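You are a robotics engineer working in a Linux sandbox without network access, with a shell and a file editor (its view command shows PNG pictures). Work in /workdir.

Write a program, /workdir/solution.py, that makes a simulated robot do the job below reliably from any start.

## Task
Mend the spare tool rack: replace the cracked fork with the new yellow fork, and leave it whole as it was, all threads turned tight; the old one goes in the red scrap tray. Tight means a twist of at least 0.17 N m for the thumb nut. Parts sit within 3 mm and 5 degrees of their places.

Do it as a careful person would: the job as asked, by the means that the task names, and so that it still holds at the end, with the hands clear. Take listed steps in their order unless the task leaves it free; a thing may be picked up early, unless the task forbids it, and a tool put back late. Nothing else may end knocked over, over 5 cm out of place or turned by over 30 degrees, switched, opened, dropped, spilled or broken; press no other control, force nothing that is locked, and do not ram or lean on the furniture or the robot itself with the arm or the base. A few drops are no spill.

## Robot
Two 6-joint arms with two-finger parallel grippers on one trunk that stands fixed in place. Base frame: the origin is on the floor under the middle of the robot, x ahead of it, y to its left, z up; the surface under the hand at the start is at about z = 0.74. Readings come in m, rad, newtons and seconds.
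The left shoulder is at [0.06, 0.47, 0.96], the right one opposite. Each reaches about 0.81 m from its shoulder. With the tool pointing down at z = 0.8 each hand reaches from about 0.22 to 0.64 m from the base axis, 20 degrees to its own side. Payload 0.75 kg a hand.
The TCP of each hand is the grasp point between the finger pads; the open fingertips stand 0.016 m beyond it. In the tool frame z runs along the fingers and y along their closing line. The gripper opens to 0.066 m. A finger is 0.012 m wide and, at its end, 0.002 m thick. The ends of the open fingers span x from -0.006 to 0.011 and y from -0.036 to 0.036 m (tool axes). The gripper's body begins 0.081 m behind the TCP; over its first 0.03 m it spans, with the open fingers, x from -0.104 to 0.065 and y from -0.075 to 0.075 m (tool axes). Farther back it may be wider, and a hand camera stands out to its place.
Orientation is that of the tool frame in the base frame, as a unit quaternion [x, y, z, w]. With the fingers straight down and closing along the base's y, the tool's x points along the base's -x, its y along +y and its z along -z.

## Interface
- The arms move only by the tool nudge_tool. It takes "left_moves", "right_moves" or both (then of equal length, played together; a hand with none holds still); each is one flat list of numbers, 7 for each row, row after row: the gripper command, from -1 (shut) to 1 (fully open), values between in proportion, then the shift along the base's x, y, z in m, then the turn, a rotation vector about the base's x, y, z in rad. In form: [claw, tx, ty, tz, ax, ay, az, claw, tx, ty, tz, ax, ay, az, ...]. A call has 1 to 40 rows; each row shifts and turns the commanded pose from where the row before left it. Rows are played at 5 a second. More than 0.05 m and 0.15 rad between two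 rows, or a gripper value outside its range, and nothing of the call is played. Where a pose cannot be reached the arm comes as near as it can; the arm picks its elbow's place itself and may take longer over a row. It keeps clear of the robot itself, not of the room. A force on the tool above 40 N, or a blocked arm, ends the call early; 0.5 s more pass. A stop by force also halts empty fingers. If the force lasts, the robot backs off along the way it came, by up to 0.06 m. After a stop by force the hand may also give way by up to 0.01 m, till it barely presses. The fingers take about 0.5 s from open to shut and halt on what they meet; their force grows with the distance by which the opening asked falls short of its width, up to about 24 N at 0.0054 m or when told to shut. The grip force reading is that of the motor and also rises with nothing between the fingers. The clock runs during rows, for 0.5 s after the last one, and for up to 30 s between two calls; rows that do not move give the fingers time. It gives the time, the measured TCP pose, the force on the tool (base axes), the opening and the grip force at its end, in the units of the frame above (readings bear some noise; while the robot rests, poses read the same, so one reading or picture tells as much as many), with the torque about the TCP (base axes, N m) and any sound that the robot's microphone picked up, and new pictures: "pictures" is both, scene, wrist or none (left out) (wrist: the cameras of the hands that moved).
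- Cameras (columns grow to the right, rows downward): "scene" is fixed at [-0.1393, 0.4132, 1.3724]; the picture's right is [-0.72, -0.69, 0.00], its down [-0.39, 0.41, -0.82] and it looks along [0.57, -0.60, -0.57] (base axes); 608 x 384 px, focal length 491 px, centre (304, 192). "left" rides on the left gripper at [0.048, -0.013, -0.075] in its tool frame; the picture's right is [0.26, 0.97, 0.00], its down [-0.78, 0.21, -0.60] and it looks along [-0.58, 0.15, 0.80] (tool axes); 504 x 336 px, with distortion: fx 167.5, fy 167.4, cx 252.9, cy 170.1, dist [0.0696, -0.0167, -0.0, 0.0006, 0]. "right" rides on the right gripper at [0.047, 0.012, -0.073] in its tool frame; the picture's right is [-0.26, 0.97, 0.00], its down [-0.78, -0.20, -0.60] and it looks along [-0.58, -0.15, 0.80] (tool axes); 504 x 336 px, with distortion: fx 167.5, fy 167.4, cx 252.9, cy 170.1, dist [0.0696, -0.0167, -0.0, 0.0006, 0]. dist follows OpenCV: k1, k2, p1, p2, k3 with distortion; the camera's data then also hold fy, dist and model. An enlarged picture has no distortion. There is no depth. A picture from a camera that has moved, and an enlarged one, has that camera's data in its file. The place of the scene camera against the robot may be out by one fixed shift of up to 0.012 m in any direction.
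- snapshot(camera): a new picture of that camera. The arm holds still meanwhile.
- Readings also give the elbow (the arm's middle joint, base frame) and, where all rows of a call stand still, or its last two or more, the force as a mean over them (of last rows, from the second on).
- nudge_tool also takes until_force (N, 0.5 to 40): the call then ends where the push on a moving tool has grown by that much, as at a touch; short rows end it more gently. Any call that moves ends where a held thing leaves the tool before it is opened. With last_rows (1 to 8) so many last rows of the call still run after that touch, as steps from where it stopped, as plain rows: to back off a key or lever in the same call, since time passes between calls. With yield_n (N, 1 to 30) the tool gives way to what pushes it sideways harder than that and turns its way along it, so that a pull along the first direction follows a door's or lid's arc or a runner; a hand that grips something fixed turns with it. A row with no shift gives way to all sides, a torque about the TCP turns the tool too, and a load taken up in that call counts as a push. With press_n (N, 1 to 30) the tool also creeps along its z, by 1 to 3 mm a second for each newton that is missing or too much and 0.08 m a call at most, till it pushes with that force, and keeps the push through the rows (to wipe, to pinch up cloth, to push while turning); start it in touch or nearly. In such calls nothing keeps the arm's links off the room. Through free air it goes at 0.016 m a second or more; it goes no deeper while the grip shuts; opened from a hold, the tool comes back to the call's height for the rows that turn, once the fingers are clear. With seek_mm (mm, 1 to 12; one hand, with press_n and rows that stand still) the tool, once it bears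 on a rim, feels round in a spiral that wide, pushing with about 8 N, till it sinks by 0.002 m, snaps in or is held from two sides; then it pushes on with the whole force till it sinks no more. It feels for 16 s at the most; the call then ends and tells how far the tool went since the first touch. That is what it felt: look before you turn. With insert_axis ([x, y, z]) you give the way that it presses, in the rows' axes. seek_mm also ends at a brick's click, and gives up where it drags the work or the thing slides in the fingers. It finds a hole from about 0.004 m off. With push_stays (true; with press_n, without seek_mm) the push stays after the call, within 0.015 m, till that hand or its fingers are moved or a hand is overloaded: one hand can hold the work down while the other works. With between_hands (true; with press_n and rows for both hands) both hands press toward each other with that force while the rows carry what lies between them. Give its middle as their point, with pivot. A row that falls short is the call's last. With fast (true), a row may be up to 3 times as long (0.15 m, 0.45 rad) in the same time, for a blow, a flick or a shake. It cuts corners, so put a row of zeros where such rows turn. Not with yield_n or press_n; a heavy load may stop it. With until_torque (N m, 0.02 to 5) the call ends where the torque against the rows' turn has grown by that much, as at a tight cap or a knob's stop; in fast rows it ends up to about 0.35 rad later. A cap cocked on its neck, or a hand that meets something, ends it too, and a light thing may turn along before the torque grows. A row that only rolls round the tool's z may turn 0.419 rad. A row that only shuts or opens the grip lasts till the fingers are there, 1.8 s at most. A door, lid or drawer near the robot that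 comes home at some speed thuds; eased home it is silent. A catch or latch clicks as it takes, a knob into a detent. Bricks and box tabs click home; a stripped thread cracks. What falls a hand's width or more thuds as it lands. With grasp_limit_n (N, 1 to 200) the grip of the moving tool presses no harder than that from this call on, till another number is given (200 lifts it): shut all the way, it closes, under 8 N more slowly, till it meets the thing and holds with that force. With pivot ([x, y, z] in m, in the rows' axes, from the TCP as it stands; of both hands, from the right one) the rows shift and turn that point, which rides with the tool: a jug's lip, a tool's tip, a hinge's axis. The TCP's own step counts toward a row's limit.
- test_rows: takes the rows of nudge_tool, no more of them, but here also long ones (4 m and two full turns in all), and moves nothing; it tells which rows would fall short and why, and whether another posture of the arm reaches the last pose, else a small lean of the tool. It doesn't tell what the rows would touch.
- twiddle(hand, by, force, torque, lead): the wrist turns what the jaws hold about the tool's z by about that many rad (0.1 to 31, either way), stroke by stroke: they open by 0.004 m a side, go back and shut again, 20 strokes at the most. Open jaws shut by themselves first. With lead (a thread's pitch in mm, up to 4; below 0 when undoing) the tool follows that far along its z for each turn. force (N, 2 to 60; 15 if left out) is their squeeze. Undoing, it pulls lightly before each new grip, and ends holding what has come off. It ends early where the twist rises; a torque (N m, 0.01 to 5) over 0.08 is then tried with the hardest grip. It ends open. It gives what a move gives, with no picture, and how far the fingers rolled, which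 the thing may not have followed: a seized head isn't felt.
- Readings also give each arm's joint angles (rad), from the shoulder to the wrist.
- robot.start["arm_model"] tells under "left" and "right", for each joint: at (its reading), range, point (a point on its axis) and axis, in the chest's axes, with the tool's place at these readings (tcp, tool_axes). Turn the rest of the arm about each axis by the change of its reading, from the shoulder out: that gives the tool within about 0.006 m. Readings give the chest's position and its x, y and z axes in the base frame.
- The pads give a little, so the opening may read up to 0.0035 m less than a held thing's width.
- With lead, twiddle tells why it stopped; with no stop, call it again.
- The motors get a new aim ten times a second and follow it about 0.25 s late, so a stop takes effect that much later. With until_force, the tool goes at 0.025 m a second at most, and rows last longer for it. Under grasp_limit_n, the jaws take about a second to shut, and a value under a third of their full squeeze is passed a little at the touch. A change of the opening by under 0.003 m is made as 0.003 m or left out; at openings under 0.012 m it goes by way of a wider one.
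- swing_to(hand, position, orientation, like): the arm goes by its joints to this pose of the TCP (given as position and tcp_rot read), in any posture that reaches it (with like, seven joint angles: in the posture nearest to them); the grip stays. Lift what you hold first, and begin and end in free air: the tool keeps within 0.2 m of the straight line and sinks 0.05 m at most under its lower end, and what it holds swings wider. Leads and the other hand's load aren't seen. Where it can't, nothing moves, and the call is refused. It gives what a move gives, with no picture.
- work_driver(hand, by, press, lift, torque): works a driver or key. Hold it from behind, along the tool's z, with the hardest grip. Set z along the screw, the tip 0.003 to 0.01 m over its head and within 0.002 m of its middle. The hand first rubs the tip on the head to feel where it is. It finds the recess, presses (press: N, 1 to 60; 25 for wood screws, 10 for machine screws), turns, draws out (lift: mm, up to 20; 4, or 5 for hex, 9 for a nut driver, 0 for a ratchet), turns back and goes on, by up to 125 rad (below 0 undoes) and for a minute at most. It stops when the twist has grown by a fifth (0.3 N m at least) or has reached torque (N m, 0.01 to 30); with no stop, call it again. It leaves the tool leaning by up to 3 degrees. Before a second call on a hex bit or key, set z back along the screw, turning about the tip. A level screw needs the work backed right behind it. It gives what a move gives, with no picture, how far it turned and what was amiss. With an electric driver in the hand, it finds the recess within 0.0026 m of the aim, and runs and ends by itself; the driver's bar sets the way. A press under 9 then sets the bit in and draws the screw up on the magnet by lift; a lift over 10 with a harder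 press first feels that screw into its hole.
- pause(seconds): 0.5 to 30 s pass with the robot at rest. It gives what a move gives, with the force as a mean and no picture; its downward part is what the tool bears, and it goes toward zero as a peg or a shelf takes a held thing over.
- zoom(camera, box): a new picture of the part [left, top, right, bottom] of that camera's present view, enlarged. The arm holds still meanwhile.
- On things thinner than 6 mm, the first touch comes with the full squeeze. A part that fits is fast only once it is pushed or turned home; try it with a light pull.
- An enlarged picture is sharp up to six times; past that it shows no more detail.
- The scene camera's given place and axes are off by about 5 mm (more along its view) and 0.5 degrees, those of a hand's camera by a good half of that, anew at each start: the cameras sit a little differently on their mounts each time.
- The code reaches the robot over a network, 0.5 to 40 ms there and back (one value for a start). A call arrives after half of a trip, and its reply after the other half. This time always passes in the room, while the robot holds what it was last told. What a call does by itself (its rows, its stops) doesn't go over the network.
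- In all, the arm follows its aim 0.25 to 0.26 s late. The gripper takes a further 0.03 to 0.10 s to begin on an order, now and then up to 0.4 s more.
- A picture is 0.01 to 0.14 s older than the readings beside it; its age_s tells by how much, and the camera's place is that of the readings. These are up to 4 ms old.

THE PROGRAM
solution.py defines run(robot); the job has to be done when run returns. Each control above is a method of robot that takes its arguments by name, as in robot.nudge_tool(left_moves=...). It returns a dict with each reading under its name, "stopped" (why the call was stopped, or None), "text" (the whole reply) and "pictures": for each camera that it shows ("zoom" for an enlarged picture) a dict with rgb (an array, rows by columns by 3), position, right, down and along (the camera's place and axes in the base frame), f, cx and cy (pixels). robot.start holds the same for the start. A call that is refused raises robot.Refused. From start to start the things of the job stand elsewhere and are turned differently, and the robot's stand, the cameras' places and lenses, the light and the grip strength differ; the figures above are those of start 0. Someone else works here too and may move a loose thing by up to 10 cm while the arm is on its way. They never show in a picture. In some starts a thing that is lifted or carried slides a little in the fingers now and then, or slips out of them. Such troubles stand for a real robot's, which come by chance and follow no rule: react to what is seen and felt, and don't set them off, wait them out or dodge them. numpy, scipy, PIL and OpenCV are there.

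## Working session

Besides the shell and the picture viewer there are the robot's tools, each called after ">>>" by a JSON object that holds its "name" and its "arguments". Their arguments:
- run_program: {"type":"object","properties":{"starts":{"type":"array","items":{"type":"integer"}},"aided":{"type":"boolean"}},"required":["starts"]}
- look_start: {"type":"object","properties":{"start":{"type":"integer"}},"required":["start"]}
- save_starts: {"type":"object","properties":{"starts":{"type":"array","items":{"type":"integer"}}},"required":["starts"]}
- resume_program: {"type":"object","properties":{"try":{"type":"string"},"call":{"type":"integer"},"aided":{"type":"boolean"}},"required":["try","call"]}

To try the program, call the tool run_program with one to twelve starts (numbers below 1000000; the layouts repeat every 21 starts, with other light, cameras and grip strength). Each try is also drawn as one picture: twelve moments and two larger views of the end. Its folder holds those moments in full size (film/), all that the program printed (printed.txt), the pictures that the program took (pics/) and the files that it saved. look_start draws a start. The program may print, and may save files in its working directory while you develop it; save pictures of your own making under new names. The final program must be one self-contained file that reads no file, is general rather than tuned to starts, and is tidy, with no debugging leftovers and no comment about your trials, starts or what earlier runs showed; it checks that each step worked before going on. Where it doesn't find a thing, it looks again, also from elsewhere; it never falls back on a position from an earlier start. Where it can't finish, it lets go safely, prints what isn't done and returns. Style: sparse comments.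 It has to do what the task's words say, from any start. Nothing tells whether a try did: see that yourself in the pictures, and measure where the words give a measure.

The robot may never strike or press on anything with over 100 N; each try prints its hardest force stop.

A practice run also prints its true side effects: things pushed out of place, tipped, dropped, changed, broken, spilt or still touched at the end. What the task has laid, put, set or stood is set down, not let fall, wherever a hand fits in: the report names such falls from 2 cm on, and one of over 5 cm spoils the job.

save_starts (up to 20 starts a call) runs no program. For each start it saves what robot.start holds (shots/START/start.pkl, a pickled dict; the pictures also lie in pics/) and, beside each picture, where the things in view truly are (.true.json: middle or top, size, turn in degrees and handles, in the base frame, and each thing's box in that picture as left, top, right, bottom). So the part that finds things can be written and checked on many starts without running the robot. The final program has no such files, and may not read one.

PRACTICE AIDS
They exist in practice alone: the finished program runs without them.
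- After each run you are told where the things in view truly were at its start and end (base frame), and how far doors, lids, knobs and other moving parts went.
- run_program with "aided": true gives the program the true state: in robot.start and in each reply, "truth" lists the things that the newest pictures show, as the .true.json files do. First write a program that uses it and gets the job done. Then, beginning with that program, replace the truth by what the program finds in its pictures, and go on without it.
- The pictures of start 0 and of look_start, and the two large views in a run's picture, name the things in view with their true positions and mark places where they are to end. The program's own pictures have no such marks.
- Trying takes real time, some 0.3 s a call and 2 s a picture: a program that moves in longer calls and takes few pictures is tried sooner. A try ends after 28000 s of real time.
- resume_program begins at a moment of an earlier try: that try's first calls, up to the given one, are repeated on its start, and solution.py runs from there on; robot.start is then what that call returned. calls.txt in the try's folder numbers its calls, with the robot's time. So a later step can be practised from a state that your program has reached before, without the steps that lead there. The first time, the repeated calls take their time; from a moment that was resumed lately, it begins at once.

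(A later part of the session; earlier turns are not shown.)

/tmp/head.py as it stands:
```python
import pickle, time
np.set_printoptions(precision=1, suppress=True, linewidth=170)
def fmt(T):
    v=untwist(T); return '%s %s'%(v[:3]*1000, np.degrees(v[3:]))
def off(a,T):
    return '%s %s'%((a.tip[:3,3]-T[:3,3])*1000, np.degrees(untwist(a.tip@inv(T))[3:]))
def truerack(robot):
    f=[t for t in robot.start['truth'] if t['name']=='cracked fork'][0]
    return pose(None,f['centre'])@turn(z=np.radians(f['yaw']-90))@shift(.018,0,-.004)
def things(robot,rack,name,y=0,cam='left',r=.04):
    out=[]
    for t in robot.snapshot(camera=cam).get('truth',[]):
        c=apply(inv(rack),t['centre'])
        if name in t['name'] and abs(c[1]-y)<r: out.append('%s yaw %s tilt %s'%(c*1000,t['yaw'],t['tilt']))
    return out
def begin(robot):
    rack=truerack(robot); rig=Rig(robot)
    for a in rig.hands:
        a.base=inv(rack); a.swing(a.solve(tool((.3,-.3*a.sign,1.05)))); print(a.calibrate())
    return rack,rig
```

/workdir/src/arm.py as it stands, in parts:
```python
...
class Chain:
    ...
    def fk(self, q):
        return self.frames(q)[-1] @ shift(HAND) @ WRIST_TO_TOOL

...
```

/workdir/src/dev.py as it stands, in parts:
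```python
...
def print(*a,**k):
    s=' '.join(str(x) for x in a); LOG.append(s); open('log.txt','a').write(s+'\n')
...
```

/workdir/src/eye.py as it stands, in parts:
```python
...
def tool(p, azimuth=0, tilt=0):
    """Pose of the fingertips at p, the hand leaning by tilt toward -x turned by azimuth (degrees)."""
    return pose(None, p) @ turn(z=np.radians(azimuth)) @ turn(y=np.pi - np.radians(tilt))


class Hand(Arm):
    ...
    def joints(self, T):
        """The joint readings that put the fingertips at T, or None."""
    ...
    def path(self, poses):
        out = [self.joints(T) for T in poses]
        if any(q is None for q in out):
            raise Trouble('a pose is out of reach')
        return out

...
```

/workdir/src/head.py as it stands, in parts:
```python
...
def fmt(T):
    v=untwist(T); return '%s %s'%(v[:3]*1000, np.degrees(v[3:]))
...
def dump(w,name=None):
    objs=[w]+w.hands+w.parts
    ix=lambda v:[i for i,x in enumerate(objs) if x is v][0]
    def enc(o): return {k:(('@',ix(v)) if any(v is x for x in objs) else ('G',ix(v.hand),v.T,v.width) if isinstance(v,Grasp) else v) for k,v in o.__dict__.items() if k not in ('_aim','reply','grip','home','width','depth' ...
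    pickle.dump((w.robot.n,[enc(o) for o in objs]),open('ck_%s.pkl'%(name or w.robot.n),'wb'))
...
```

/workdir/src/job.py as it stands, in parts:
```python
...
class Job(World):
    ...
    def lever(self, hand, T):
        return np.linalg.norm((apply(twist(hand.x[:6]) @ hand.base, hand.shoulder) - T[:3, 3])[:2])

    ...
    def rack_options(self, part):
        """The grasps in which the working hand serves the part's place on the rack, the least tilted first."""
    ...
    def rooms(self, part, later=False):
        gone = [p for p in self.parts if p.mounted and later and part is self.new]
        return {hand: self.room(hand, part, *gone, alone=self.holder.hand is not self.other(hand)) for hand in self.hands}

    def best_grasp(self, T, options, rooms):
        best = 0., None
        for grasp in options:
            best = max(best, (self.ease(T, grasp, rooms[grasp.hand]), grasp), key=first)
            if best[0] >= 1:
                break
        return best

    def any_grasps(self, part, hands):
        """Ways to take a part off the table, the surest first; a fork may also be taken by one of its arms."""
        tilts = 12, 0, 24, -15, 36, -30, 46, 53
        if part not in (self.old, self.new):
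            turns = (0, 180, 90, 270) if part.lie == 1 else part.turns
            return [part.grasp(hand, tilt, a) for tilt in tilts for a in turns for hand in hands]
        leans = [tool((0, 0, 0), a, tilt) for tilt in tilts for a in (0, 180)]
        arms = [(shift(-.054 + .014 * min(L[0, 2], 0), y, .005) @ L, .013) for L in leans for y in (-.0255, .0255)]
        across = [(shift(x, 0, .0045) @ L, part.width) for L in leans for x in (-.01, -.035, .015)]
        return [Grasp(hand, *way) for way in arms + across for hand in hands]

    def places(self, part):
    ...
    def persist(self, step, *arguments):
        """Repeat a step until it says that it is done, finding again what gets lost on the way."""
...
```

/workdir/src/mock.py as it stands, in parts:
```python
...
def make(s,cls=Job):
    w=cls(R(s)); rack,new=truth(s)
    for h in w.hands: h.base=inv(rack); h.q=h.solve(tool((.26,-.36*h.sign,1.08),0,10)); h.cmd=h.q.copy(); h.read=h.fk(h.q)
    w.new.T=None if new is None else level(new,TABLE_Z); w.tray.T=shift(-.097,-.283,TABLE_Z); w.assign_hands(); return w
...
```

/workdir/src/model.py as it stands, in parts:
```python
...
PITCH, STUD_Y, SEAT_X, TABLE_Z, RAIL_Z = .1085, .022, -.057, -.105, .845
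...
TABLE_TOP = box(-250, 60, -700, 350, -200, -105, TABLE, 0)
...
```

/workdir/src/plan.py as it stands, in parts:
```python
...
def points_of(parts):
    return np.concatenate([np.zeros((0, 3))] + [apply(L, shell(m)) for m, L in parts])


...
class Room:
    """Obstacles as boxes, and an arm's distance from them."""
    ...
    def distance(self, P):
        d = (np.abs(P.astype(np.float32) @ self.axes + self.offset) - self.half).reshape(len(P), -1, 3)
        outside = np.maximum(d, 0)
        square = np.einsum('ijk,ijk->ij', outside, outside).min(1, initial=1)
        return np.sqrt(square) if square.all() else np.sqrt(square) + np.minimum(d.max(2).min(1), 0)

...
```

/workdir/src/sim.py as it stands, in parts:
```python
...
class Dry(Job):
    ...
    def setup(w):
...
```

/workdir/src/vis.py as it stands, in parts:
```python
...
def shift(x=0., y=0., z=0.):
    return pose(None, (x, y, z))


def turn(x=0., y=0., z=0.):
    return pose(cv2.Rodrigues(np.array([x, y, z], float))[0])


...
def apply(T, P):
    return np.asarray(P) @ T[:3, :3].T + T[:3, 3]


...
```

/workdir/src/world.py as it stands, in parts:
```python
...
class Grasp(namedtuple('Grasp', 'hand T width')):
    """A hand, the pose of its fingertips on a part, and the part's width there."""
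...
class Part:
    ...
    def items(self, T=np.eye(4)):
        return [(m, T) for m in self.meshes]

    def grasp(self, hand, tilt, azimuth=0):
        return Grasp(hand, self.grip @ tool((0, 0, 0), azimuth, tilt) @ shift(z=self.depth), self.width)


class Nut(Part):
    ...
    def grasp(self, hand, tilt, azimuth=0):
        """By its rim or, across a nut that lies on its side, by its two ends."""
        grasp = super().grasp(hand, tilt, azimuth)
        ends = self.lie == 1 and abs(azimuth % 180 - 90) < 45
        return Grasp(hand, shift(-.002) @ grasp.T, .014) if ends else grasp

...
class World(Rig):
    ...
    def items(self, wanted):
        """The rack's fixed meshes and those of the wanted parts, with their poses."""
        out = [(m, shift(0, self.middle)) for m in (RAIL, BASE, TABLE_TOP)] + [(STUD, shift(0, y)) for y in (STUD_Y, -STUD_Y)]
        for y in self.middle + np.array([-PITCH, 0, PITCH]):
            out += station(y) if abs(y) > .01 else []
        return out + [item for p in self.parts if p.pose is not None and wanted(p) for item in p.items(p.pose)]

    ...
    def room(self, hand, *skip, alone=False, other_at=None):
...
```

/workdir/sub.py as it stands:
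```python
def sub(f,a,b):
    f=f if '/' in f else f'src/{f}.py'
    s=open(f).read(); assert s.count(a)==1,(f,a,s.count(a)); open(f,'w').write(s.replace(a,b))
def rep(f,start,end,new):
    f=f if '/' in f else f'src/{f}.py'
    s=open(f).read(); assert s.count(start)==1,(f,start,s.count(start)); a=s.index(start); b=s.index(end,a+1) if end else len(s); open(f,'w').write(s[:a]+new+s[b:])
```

```bash
cd /workdir && python3 - <<'E'
import sys; sys.path.insert(0,'.')
from sub import *
sub('src/job.py','''        """Ways to take a part off the table, the surest first; a fork may also be taken by one of its arms."""
        tilts = 12, 0, 24, -15, 36, -30, 46, 53
        if part not in (self.old, self.new):
            turns = (0, 180, 90, 270) if part.lie == 1 else part.turns
            return [part.grasp(hand, tilt, a) for tilt in tilts for a in turns for hand in hands]
        leans = [tool((0, 0, 0), a, tilt) for tilt in tilts for a in (0, 180)]
        arms = [(shift(-.054 + .014 * min(L[0, 2], 0), y, .005) @ L, .013) for L in leans for y in (-.0255, .0255)]
        across = [(shift(x, 0, .0045) @ L, part.width) for L in leans for x in (-.01, -.035, .015)]
        return [Grasp(hand, *way) for way in arms + across for hand in hands]
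''','''        """Ways to take a part off the table, the surest first: the strip by its sides, a fork by one of its arms."""
        tilts = 12, 0, 24, -15, 36, -30, 46, 53
        if part in self.nuts:
            turns = (0, 180, 90, 270) if part.lie == 1 else part.turns
            return [part.grasp(hand, tilt, a) for tilt in tilts for a in turns for hand in hands]
        leans = [tool((0, 0, 0), a, tilt) for tilt in tilts for a in (0, 180)]
        if part is self.strip:
            narrow = [(shift(0, y, .0045) @ turn(z=np.pi / 2) @ L, .018) for y in (0, -.022, .022) for L in leans]
        else:
            narrow = [(shift(-.054 + .014 * min(L[0, 2], 0), y, .005) @ L, .013) for L in leans for y in (-.0255, .0255)]
        wide = [(shift(x, 0, .0045) @ L, part.width) for L in leans for x in ([0] if part is self.strip else (-.01, -.035, .015))]
        return [Grasp(hand, *way) for way in narrow + wide for hand in hands]
''')
E
cat > moved.py <<'E'
"""Dry runs with a loose part shifted by up to 10 cm just before it is fetched."""
import sys,os; sys.path.insert(0,'src')
from sim import *
STEPS=lambda w:[(w.stage,w.new,w.rack_options(w.new)),(w.pull_holder,),(w.offer_holder,),(w.hand_over,w.helper),(w.hold_aside,)]+[(w.dismount,p) for p in (*w.nuts,w.strip,w.old)]+[(w.mount,w.new),(w.mount,w.strip),(w.tighten,w.nuts[0]),(w.tighten,w.nuts[1])]
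AT={'first':0,'new':9,'strip':10,'nut0':11,'nut1':12}
def save(w): return [h.q for h in w.hands],[h.width for h in w.hands],[(p.T,p.mounted,p.hold and (p.hold.T,p.hold.width)) for p in w.parts]
def load(w,st):
    qs,ws,ps=st
    for h,q,wd in zip(w.hands,qs,ws): h.q=q; h.cmd=q.copy(); h.read=h.fk(q); h.width=wd
    for p,(T,m,hold) in zip(w.parts,ps): p.T,p.mounted,p.hold=T,m,hold and Grasp(w.helper,*hold)
def states(s):
    f=f'/tmp/states{s}.pkl'; w=make(s,Dry); w.setup()
    if w.new.T is None: w.new.T=shift(-.15,.2,TABLE_Z)
    if not os.path.exists(f):
        out=[]
        for st in STEPS(w): out.append(save(w)); w.persist(*st)
        pickle.dump(out,open(f,'wb'))
    return w,pickle.load(open(f,'rb'))
if __name__=='__main__':
    what,n=sys.argv[1],int(sys.argv[2])
    for s in map(int,sys.argv[3:]):
        w,sts=states(s); k=AT[what]; step=STEPS(w)[k]; part=step[1]; rng=np.random.default_rng(s); bad=[]; ways=0; t=time.process_time()
        for _ in range(n):
            load(w,sts[k]); T0=part.T
            things=Room([i for i in w.items(lambda p:p is not part and not p.hold) if i[0] is not TABLE_TOP])
            while True:
                a,r=rng.uniform(0,2*np.pi),rng.uniform(.05,.1); T=shift(r*np.cos(a),r*np.sin(a))@T0; P=points_of(part.items(T))
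                if things.distance(P).min()>.002 and P[:,0].min()>-.25 and P[:,1].max()<.35: break
            part.T=T; w.log=[]
            try: w.persist(*step); ways+=len(w.log)>1
            except Trouble as e: bad.append('(%d,%d) %s %s'%(*T[:2,3]*1000,e,w.log))
        print(s,what,'from (%d,%d,%d)'%(*T0[:2,3]*1000,np.degrees(np.arctan2(T0[1,0],T0[0,0]))),'staged',ways,'bad',len(bad),'cpu %.0f'%(time.process_time()-t),*bad,sep=' ',flush=True)
E
export OMP_NUM_THREADS=1; (timeout 560 python3 moved.py strip 12 17 0 1 5 6 7 > /tmp/m1.txt 2>&1 &); timeout 560 python3 moved.py strip 12 16 15 2 3 8 9 > /tmp/m2.txt 2>&1; cat /tmp/m1.txt /tmp/m2.txt | cut -c1-600
```

```text
the clamp strip lies out of reach
17 strip from (-185,59,80) staged 9 bad 1 cpu 215 (-115,125) the clamp strip lies out of reach []
0 strip from (-205,-200,140) staged 5 bad 0 cpu 94
the clamp strip lies out of reach
the clamp strip lies out of reach
16 strip from (-204,-200,0) staged 7 bad 2 cpu 236 (-196,-270) the clamp strip lies out of reach [] (-196,-289) the clamp strip lies out of reach []
15 strip from (-165,220,-80) staged 4 bad 0 cpu 70
```

```bash
cd /workdir && pkill -f moved.py; cat /tmp/m1.txt /tmp/m2.txt | grep -v "^the" | cut -c1-400; cat > /tmp/t1.py <<'E'
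import sys; sys.path.insert(0,'/workdir')
from moved import *
for s,xy in ((17,(-115,125)),(16,(-196,-270)),(16,(-196,-289))):
    w,sts=states(s); load(w,sts[10]); p=w.strip; p.T=p.T.copy(); p.T[:2,3]=np.array(xy)/1000
    print(s,w.worker.name,'holder',fmt(w.holder.pose),'shoulder',apply(w.worker.base,w.worker.shoulder)*1000,'lever %.2f'%w.lever(w.worker,p.T),[(q.name,(q.T[:2,3]*1000).round()) for q in w.nuts])
    h=w.worker; G=w.any_grasps(p,[h])
    print(' alone',w.best_grasp(p.T,G,{h:w.room(h,p,w.holder,alone=True)})[0],' with',w.best_grasp(p.T,G,w.rooms(p))[0],'kin',sum(h.joints(p.T@g.T) is not None for g in G))
E
OMP_NUM_THREADS=1 python3 /tmp/t1.py
```

```text
17 strip from (-185,59,80) staged 9 bad 1 cpu 215 (-115,125) the clamp strip lies out of reach []
0 strip from (-205,-200,140) staged 5 bad 0 cpu 94
16 strip from (-204,-200,0) staged 7 bad 2 cpu 236 (-196,-270) the clamp strip lies out of reach [] (-196,-289) the clamp strip lies out of reach []
15 strip from (-165,220,-80) staged 4 bad 0 cpu 70
17 right holder [-170.  280.   20.] [ 0.  0. -0.] shoulder [-405. -423.  115.] lever 0.62 [('thumb nut', array([-165., -140.])), ('thumb nut', array([-205., -100.]))]
 alone 0.0  with 0.0 kin 7
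16 left holder [-200. -340.   20.] [ -0.   0. -40.] shoulder [-90.1 336.6 115. ] lever 0.62 [('thumb nut', array([-185., -140.])), ('thumb nut', array([-165., -180.]))]
 alone 0.0  with 0.0 kin 21
16 left holder [-200. -340.   20.] [ -0.   0. -40.] shoulder [-90.1 336.6 115. ] lever 0.63 [('thumb nut', array([-185., -140.])), ('thumb nut', array([-165., -180.]))]
 alone 0.0  with 0.0 kin 18
```

```bash
cd /workdir && for s in 130 136 144 147; do echo "--- $s"; awk '/=== seat_holder/,/=== discard/' runs/050_start$s/log.txt | grep -v "look\|measure" | cut -c1-150; done
```

```text
--- 130
=== seat_holder_ call 1200 t 2391
1216  2415 push 0 0  [ 1.8  1.  -0.7] [0.5 0.2 0.1] w11.9
1217  2417 push 0 0.0 [ 1.8  0.4 -0. ] [ 0.1 -0.1 -0. ] w11.9
1218  2418 push 0 0.0 [ 0.3  3.  -0.1] [0.3 0.1 0.5] w11.9
1219  2420 push 0 1.5 [ 0.2  2.1 -0.1] [0.2 0.1 0.4] w11.2
1220  2421 push 0 3.0 [ 1.2  0.9 -0.1] [0.4 0.  0. ] w11.2
1221  2422 push 0 3.0 [ 0.3  0.8 -0.2] [ 0.4  0.1 -0.1] w11.5
1222  2424 push 0 4.5 [ 0.5  0.7 -0.3] [0.1 0.2 0.1] w11.9
1223  2425 push 0 6.0 [ 0.4  0.3 -0.2] [ 0.1  0.2 -0. ] w11.5
1224  2426 push 0 7.5 [ 0.3 -0.  -0.4] [ 0.1  0.2 -0.1] w11.5
1242  2451 push -1 0 [3.  1.5 1.3] [0.  0.  0.3] w3.5
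1243  2453 push -1 0.0 [0.4 1.9 0.8] [0.1 0.1 0.4] w3.5
1244  2454 push -1 1.5 [0.4 1.8 0.7] [0.2 0.  0.3] w3.2
1245  2456 push -1 3.0 [0.2 1.4 0.4] [0.2 0.1 0.3] w3.5
1246  2457 push -1 4.5 [0.6 0.8 0.6] [ 0.4  0.  -0. ] w3.5
1247  2459 push -1 6.0 [0.4 0.5 0.3] [0.2 0.3 0. ] w3.2
1248  2460 push -1 7.5 [0.3 0.3 0.3] [ 0.3  0.3 -0.2] w3.2
1268  2485 push 0 0  [2.3 0.3 0.8] [ 0.1 -0.1  0.2] w11.5
1269  2487 push 0 0.0 [1.8 1.7 0.6] [ 0.6  0.1 -0. ] w11.5
1270  2488 push 0 0.0 [0.8 2.  1. ] [-0.2 -0.2  0.5] w11.5
1271  2490 push 0 1.5 [4.  0.  0.5] [-0.1  0.   0.4] w11.5
1272  2491 push 0 1.5 [1.2 1.7 1.3] [ 0.3 -0.1  0.3] w11.2
1273  2493 push 0 1.5 [0.1 1.7 1.2] [0.2 0.1 0.2] w11.5
1274  2494 push 0 3.0 [0.2 1.6 1.1] [0.  0.1 0.3] w11.5
1285  2507 true yaw 24.0 [0. 0. 0.] [0. 0. 0.] w39.5 | [-56.1   0.    4. ] [0. 0. 0.] | ['[-56.   0.   4.] yaw -156 tilt 180']
1308  2546 true yaw 0.0 [0. 0. 0.] [0. 0. 0.] w39.5 | [-56.5  -0.    4. ] [0. 0. 0.] | ['[-56.  -1.   4.] yaw -180 tilt 180']
=== discard_ call 1309 t 2546
--- 136
=== seat_holder_ call 916 t 1914
932  1939 push 0 0  [ 2.9  0.9 -1. ] [ 0.2  0.2 -0.2] w11.6
933  1940 push 0 0.0 [ 0.8  0.8 -0.4] [ 0.2  0.  -0.2] w11.9
934  1941 push 0 1.5 [ 0.5  0.6 -0.4] [-0.2  0.3  0.2] w11.9
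935  1943 push 0 3.0 [ 1.1  0.9 -0.4] [-0.   0.3  0.3] w12.2
936  1944 push 0 3.0 [ 0.4  0.7 -0.6] [-0.   0.5  0.3] w12.5
937  1945 push 0 4.5 [ 0.6  0.7 -0.8] [-0.2  0.5  0.4] w12.2
938  1947 push 0 6.0 [ 1.1  1.5 -0.6] [-0.3  0.6  0.5] w11.9
939  1948 push 0 6.0 [ 0.4  1.6 -0.7] [-0.3  0.6  0.6] w12.2
940  1950 push 0 7.5 [ 5.   3.2 -0.5] [-0.3  0.4  0.8] w12.5
942  1952 push 0 7.5 [ 1.   3.5 -1.2] [-0.2  0.9  0.8] w11.6
958  1976 push 0 0  [ 2.1 -0.7 -0.9] [ 0.   0.1 -0.5] w11.6
959  1977 push 0 0.0 [ 3.   0.9 -1. ] [-0.2  0.1 -0.1] w11.6
960  1978 push 0 0.0 [ 0.8 -0.3 -0.1] [ 0.1  0.2 -0. ] w11.6
961  1980 push 0 1.5 [ 3.4 -0.5  0. ] [-0.   0.2 -0.2] w11.6
962  1981 push 0 1.5 [5.1 2.4 0.4] [ 0.1 -0.   0.2] w11.6
963  1982 push 0 1.5 [3.6 0.5 0.6] [-0.  -0.  -0.1] w11.6
964  1984 push 0 1.5 [0.2 0.3 0.6] [-0.2  0.1  0. ] w12.2
965  1985 push 0 3.0 [0.1 0.1 0.5] [-0.2 -0.  -0.1] w12.2
976  1998 true yaw 0.0 [0. 0. 0.] [0. 0. 0.] w39.6 | [-56.5  -0.    4. ] [0. 0. 0.] | ['[-56.  -1.   4.] yaw -180 tilt 180']
=== discard_ call 977 t 1998
--- 144
=== seat_holder_ call 4131 t 5921
4147  5945 push 0 0  [ 1.9 -1.  -0.8] [ 0.   0.1 -0.1] w11.6
4148  5946 push 0 0.0 [ 1.9 -0.6 -0.6] [-0.1 -0.   0.1] w11.9
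4149  5947 push 0 0.0 [ 0.2 -0.3 -0.5] [-0.1 -0.   0.2] w11.9
4150  5949 push 0 1.5 [ 1.1 -0.6 -0.6] [ 0.4  0.2 -0.3] w11.9
4151  5950 push 0 1.5 [ 0.7 -0.5 -0.7] [-0.   0.2  0. ] w12.5
4152  5951 push 0 3.0 [ 1.  -1.2 -0.8] [ 0.2  0.6 -0.4] w12.2
4153  5953 push 0 3.0 [ 0.5 -1.2 -0.8] [ 0.1  0.6 -0.4] w12.5
4154  5954 push 0 4.5 [ 0.9 -0.9 -0.8] [ 0.   0.6 -0.3] w13.0
4155  5955 push 0 6.0 [ 0.9 -1.2 -1.1] [ 0.1  1.  -0.5] w13.3
4156  5957 push 0 7.5 [ 0.6 -1.1 -0.8] [ 0.7  1.  -0.9] w13.0
4173  5980 push -1 0 [ 2.3  1.1 -0.9] [0.2 0.2 0.4] w3.2
4174  5982 push -1 0.0 [1.7 0.2 0.3] [ 0.2  0.1 -0.1] w2.9
4175  5983 push -1 0.0 [0.4 1.  0.1] [-0.   0.1  0.1] w2.0
4176  5984 push -1 1.5 [ 0.3  1.  -0. ] [-0.2  0.2  0.4] w2.0
4177  5986 push -1 3.0 [0.2 0.5 0.3] [-0.1  0.2  0.2] w2.6
4178  5987 push -1 4.5 [ 0.9  0.3 -0.2] [-0.2  0.3  0.1] w2.3
4179  5988 push -1 6.0 [ 0.6  0.1 -0.2] [-0.   0.3  0.1] w2.6
4180  5990 push -1 7.5 [ 39.4 -30.8  -1.6] [-0.4 -0.2 -4.4] w3.2
4203  6020 push 1 0  [ 1.9  1.5 -0.3] [ 0.2 -0.   0.2] w4.1
4204  6022 push 1 0.0 [ 1.4  1.3 -0.4] [0.5 0.1 0.1] w3.8
4205  6023 push 1 0.0 [ 0.5  1.5 -0.2] [ 0.2 -0.   0.2] w3.8
4206  6024 push 1 1.5 [0.5 1.9 0.1] [0.1 0.1 0. ] w3.5
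4207  6026 push 1 3.0 [2.8 3.2 2.5] [0.7 0.4 0.5] w3.2
4208  6028 push 1 3.0 [0.6 3.2 2.5] [0.9 0.2 0.4] w3.2
4209  6029 push 1 4.5 [0.5 3.3 2.5] [0.8 0.  0.4] w2.9
4210  6031 push 1 6.0 [0.7 3.9 2.5] [0.4 0.1 0.4] w2.9
4212  6033 push 1 7.5 [12.6 -4.6  2.5] [ 0.5 -0.1 -0.8] w4.1
4222  6045 true yaw 34.5 [0. 0. 0.] [0. 0. 0.] w40.0 | [-56.5   0.4   4. ] [0. 0. 0.] | ['[-56.   1.   4.] yaw -146 tilt 180']
4247  6089 true yaw 4.5 [0. 0. 0.] [0. 0. 0.] w40.3 | [-56.4  -0.    4. ] [0. 0. 0.] | ['[-56.   0.   4.] yaw -175 tilt 180']
4264  6108 true yaw 0.0 [0. 0. 0.] [0. 0. 0.] w40.3 | [-57.3   0.2   4. ] [0. 0. 0.] | ['[-57.   0.   4.] yaw -180 tilt 180']
=== discard_ call 4265 t 6108
--- 147
=== seat_holder_ call 1129 t 2256
1144  2278 push 0 0  [2.  0.9 0. ] [-0.1 -0.1  0.4] w12.3
1145  2280 push 0 0.0 [ 2.   0.1 -0.1] [-0.1 -0.1  0.1] w12.4
1146  2281 push 0 0.0 [0.3 2.1 0.1] [0.4 0.1 0.4] w12.5
1147  2283 push 0 1.5 [ 2.7  0.5 -0.1] [ 0.3  0.1 -0. ] w12.3
1148  2284 push 0 1.5 [ 0.1  0.5 -0. ] [0.1 0.1 0.1] w12.5
1149  2285 push 0 3.0 [ 0.3  0.6 -0.3] [ 0.3  0.3 -0.1] w12.6
1150  2287 push 0 4.5 [ 0.5  0.3 -0.1] [ 0.3  0.3 -0.2] w12.4
1151  2288 push 0 6.0 [ 0.5  0.  -0.2] [ 0.2  0.4 -0.2] w12.3
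1152  2289 push 0 7.5 [ 0.5  0.5 -0.3] [ 0.4  0.3 -0.1] w12.7
1172  2318 push -1 0 [ 1.5 -0.6 -0.1] [-0.  -0.2 -0.1] w2.6
1173  2319 push -1 0.0 [ 1.8  1.  -1. ] [-0.3 -0.1  0.4] w2.6
1174  2320 push -1 0.0 [0.6 1.4 0.7] [ 0.2  0.2 -0. ] w2.4
1175  2322 push -1 1.5 [0.8 1.9 0.9] [0.3 0.1 0. ] w2.3
1176  2323 push -1 3.0 [0.3 1.9 0.7] [ 0.3 -0.   0.2] w2.3
1177  2325 push -1 4.5 [0.7 1.8 0.5] [ 0.5 -0.   0.1] w2.4
1178  2326 push -1 6.0 [0.5 1.4 0.5] [-0.2  0.2  0.3] w2.7
1179  2328 push -1 7.5 [0.2 1.6 0.7] [0.2 0.2 0.1] w2.2
1196  2352 push 1 0  [ 1.9  0.1 -0.4] [-0.1 -0.1  0.3] w3.2
1197  2353 push 1 0.0 [ 2.  -1.9  0.3] [-0.1 -0.1 -0.4] w3.2
1198  2354 push 1 0.0 [0.8 1.2 0.4] [0.  0.1 0.2] w3.2
1199  2356 push 1 1.5 [0.4 1.5 0.5] [0.1 0.1 0.4] w3.1
1200  2357 push 1 3.0 [0.1 1.4 0.3] [0.3 0.1 0.1] w2.7
1201  2358 push 1 4.5 [0.8 1.6 0.3] [ 0.7  0.2 -0.2] w2.7
1202  2360 push 1 6.0 [0.5 1.8 0.2] [0.2 0.3 0.2] w2.7
1203  2361 push 1 7.5 [0.5 1.8 0.3] [0.3 0.2 0.2] w2.3
1220  2386 push -1 0 [1.6 0.7 0.1] [0.1 0.1 0.1] w2.5
1221  2387 push -1 0.0 [ 2.1  0.6 -0.2] [ 0.2 -0.1 -0. ] w2.4
1222  2388 push -1 0.0 [ 0.   1.1 -0.2] [-0.2 -0.1  0.3] w1.9
1223  2390 push -1 1.5 [ 0.1  1.2 -0.2] [0.2 0.3 0.2] w2.0
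1224  2391 push -1 3.0 [0.6 0.4 0.6] [ 0.1  0.2 -0.1] w2.5
1225  2392 push -1 4.5 [0.8 0.9 0.2] [0.2 0.3 0.1] w1.9
1226  2394 push -1 6.0 [ 9.3 -6.8  0.6] [-0.   0.1 -1.3] w1.7
1227  2395 push -1 6.0 [ 28.5 -23.3  -0.5] [-0.8 -0.3 -3.6] w1.1
1246  2422 push 0 0  [2.2 0.8 0.8] [-0.1  0.1  0.4] w11.8
1247  2423 push 0 0.0 [0.7 1.5 1. ] [-0.1 -0.1  0.5] w11.6
1248  2424 push 0 1.5 [0.4 1.5 0.9] [0.  0.1 0.3] w11.8
1249  2426 push 0 3.0 [1.1 1.9 0.7] [0.3 0.1 0.3] w11.8
1250  2428 push 0 3.0 [0.1 1.9 0.7] [0.3 0.3 0.1] w11.9
1251  2429 push 0 4.5 [0.3 2.  0.5] [0.3 0.2 0.2] w11.9
1253  2432 push 0 6.0 [15.7 -7.6  0.8] [ 0.2  0.1 -1.3] w11.8
1263  2446 true yaw 31.0 [0. 0. 0.] [0. 0. 0.] w39.8 | [-56.8   0.4   4. ] [0. 0. 0.] | ['[-56.   1.   4.] yaw -149 tilt 180']
1284  2486 true yaw 1.5 [0. 0. 0.] [0. 0. 0.] w40.2 | [-57.   0.   4.] [0. 0. 0.] | ['[-57.   0.   4.] yaw -178 tilt 180']
=== discard_ call 1285 t 2486
```

```bash
cd /workdir && ls runs/050_start147; cat runs/050_start147/printed.txt | tail -5; grep -h "hand: " runs/0[345]*/log.txt | cut -c1-160 | sort | uniq -c | sort -rn | head -30; for f in runs/0[45]*/log.txt; do n=$(awk '/=== seat_holder/,/=== discard/' $f | grep -c "push .* 0 *\[" ); echo -n "$n "; done
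```

```text
calls.txt
cams.pkl
ck_1058_bring_holder_.pkl
ck_1093_hang_holder_.pkl
ck_1129_seat_holder_.pkl
ck_112_pull_holder_.pkl
ck_1285_discard_.pkl
ck_135_offer_holder_.pkl
ck_138_hand_over_left.pkl
ck_169_hold_aside_.pkl
ck_172_dismount_thumb.pkl
ck_271_dismount_thumb.pkl
ck_382_dismount_clamp.pkl
ck_426_dismount_cracked.pkl
ck_484_mount_new.pkl
ck_627_mount_clamp.pkl
ck_68_stage_new.pkl
ck_690_tighten_thumb.pkl
ck_864_tighten_thumb.pkl
film
film.png
log.txt
pics
printed.txt
servo.pkl
solution.py
DONE [] 1287 2494.3 | cpu 163
     30 right hand: stopped in row 4 (right hand): the force on the tool passed its limit at 40 N (the readings are from after the stop); the commanded pose is now the 
     13 right hand: stopped in row 5 (right hand): the force on the tool passed its limit at 40 N (the readings are from after the stop); the commanded pose is now the 
     12 left hand: stopped in row 4 (left hand): the force on the tool passed its limit at 40 N (the readings are from after the stop); the commanded pose is now the me
     11 right hand: stopped in row 5 (right hand): the arm was blocked (hand on something outside); the commanded pose is now the measured one
      5 left hand: stopped in row 4 (left hand): the held thing left the tool; the commanded pose is now the measured one
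      4 left hand: stopped in row 5 (left hand): the force on the tool passed its limit at 40 N (the readings are from after the stop); the commanded pose is now the me
      3 right hand: stopped in row 4 (right hand): the held thing left the tool; the commanded pose is now the measured one
      3 right hand: stopped in row 2 (right hand): the force on the tool passed its limit at 40 N (the readings are from after the stop); the commanded pose is now the 
      3 left hand: stopped in row 6 (left hand): the held thing left the tool; the commanded pose is now the measured one
      3 left hand: stopped in row 3 (left hand): the force on the tool passed its limit at 40 N (the readings are from after the stop); the commanded pose is now the me
      2 right hand: stopped in row 6 (right hand): the held thing left the tool; the commanded pose is now the measured one
      2 right hand: stopped in row 6 (right hand): the force on the tool passed its limit at 40 N (the readings are from after the stop); the commanded pose is now the 
      2 right hand: stopped in row 5 (right hand): the held thing left the tool; the commanded pose is now the measured one
      2 right hand: stopped in row 3 (right hand): the force on the tool passed its limit at 40 N (the readings are from after the stop); the commanded pose is now the 
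      2 right hand: stopped in row 25 (right hand): the held thing left the tool; the commanded pose is now the measured one
      2 left hand: stopped in row 5 (left hand): the held thing left the tool; the commanded pose is now the measured one
      2 left hand: stopped in row 27 (left hand): the held thing left the tool; the commanded pose is now the measured one
      2 left hand: stopped in row 14 (left hand): the held thing left the tool; the commanded pose is now the measured one
      2 left hand: stopped in row 1 (left hand): the force on the tool passed its limit at 40 N (the readings are from after the stop); the commanded pose is now the me
      1 right hand: stopped in row 8 (right hand): the force on the tool passed its limit at 40 N (the readings are from after the stop); the commanded pose is now the 
      1 right hand: stopped in row 7 (right hand): the force on the tool passed its limit at 40 N (the readings are from after the stop); the commanded pose is now the 
      1 right hand: stopped in row 6 (right hand): the arm was blocked (hand on something outside); the commanded pose is now the measured one
      1 right hand: stopped in row 4 (right hand): the arm was blocked (hand on something outside); the commanded pose is now the measured one
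      1 right hand: stopped in row 3 (right hand): the arm was blocked (hand on something outside); the commanded pose is now the measured one
      1 right hand: stopped in row 17 (right hand): the held thing left the tool; the commanded pose is now the measured one
      1 right hand: stopped in row 13 (right hand): the held thing left the tool; the commanded pose is now the measured one
      1 right hand: stopped in row 11 (right hand): the held thing left the tool; the commanded pose is now the measured one
      1 right hand: stopped in row 1 (right hand): the held thing left the tool; the commanded pose is now the measured one
      1 right hand: stopped in row 1 (right hand): the force on the tool passed its limit at 51 N (the readings are from after the stop); the commanded pose is now the 
      1 right hand: stopped in row 1 (left hand): the held thing left the tool; the commanded pose is now the measured one
0 13 0 0 0 0 0 0 0 0 0 0 0 0 0 0 0 5 5 1 0 3 0 3 0 3 0 0 5 3 7 0 0 3 5 5 0 0 3 3 3 3 3 1 2 5 3 1 0 3 3 3 5 
```

```bash
cd /workdir && cat build.py mk.sh res.py src/head.py; grep -n "note(" src/*.py | wc -l
```

```text
import sys,re
local=('vis','model','kin','arm','eye','plan','job','find','world')
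out=[];imports=[]
for f in sys.argv[1:]:
    s=open(f if '/' in f else f'src/{f}.py').read()
    keep=[]
    for l in s.split('\n'):
        m=re.match(r'from (\w+) import \*',l)
        if m and m.group(1) in local: continue
        if re.match(r'(import|from) ',l):
            if l not in imports: imports.append(l)
            continue
        keep.append(l)
    out.append('\n'.join(keep).strip('\n'))
imports.sort(key=lambda l:(l.startswith('from'),l))
open('solution.py','w').write('\n'.join(imports)+'\n\n'+'\n\n\n'.join(out)+'\n')
python3 build.py vis model arm eye find plan world job head src/dev.py ${1:-/tmp/main.py} && python3 -c "import solution"
import sys,glob,base64,zlib,os,pickle
d=glob.glob(f'runs/{sys.argv[1]}*')[0]; raw=open(f'{d}/ck_{sys.argv[2]}.pkl','rb').read()
print(os.path.basename(d),'call',pickle.loads(raw)[0])
open('/tmp/blob.py','w').write('BLOB="%s"\n'%base64.b64encode(zlib.compress(raw)).decode())
os.system('python3 build.py vis model arm eye find plan world job head src/dev.py /tmp/blob.py /tmp/main.py && python3 -c "import solution"')
import base64, pickle, time, zlib
np.set_printoptions(precision=1, suppress=True, linewidth=170)
def fmt(T):
    v=untwist(T); return '%s %s'%(v[:3]*1000, np.degrees(v[3:]))
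def off(a,T):
    return '%s %s'%((a.tip[:3,3]-T[:3,3])*1000, np.degrees(untwist(a.tip@inv(T))[3:]))
class Spy:
    def __init__(self,robot,n=0):
        self.r,self.start,self.Refused,self.n,self.t,self.truth=robot,robot.start,robot.Refused,n,0,{}
        self.last=robot.start
    def __getattr__(self,k):
        def f(**a):
            self.n+=1; r=getattr(self.r,k)(**a); self.t=r.get('time_s',self.t); self.last=r
            if 'sound' in r['text'] or 'heard' in r['text']: print('   SOUND',self.n,[l for l in r['text'].split('\n') if 'sound' in l or 'heard' in l])
            return r
        return f
def truerack(robot):
    f=[t for t in robot.start.get('truth',[]) if t['name']=='cracked fork']
    return pose(None,f[0]['centre'])@turn(z=np.radians(f[0]['yaw']-90))@shift(.018,0,-.004) if f else None
def tru(w,name,near=None,r=.05):
    out=[]
    if getattr(w,'rack',None) is None: return out
    for t in w.robot.last.get('truth',[]):
        if 'centre' not in t: continue
        c=apply(inv(w.rack),t['centre'])
        if name in t['name'] and (near is None or np.linalg.norm(c[:2]-near[:2])<r):
            out.append('%s yaw %.0f tilt %s'%(c*1000,(t['yaw']-np.degrees(np.arctan2(w.rack[1,0],w.rack[0,0]))-90+180)%360-180,t['tilt']))
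    return out
PLAIN=(int,float,bool,str,np.ndarray,np.generic,tuple,dict,type(None))
def dump(w,name=None):
    objs=[w]+w.hands+w.parts
    ix=lambda v:[i for i,x in enumerate(objs) if x is v][0]
    def enc(o): return {k:(('@',ix(v)) if any(v is x for x in objs) else ('G',ix(v.hand),v.T,v.width) if isinstance(v,Grasp) else v) for k,v in o.__dict__.items() if k not in ('_aim','reply','grip','home','width','depth','turns','height') and (isinstance(v,PLAIN) or any(v is x for x in objs))}
    pickle.dump((w.robot.n,[enc(o) for o in objs]),open('ck_%s.pkl'%(name or w.robot.n),'wb'))
def restore(cls,robot,blob):
    n,st=pickle.loads(zlib.decompress(base64.b64decode(blob)))
    spy=Spy(robot,n); fake=dict(robot.start); z=dict(rgb=np.zeros((8,8,3),np.uint8),f=1,cx=1,cy=1,right=[1,0,0],down=[0,1,0],along=[0,0,1],position=[0,0,0])
    fake['pictures']={'left':z,'right':z}
    if 'left_position' not in fake: fake.update(robot.pause(seconds=.5)); fake['pictures']={'left':z,'right':z}; spy.n+=1
    spy.start=fake; w=cls(spy); objs=[w]+w.hands+w.parts
    for o,d in zip(objs,st):
        for k,v in d.items():
            tag=v[0] if isinstance(v,tuple) and v and isinstance(v[0],str) else None
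            setattr(o,k,objs[v[1]] if tag=='@' else Grasp(objs[v[1]],*v[2:]) if tag=='G' else v)
    for h in w.hands: h.note(fake)
    for n in w.nuts: n.rest(n.lie)
    for h in w.hands: h.swing(h.q-h.lag(h.q,0))
    return w
35
```

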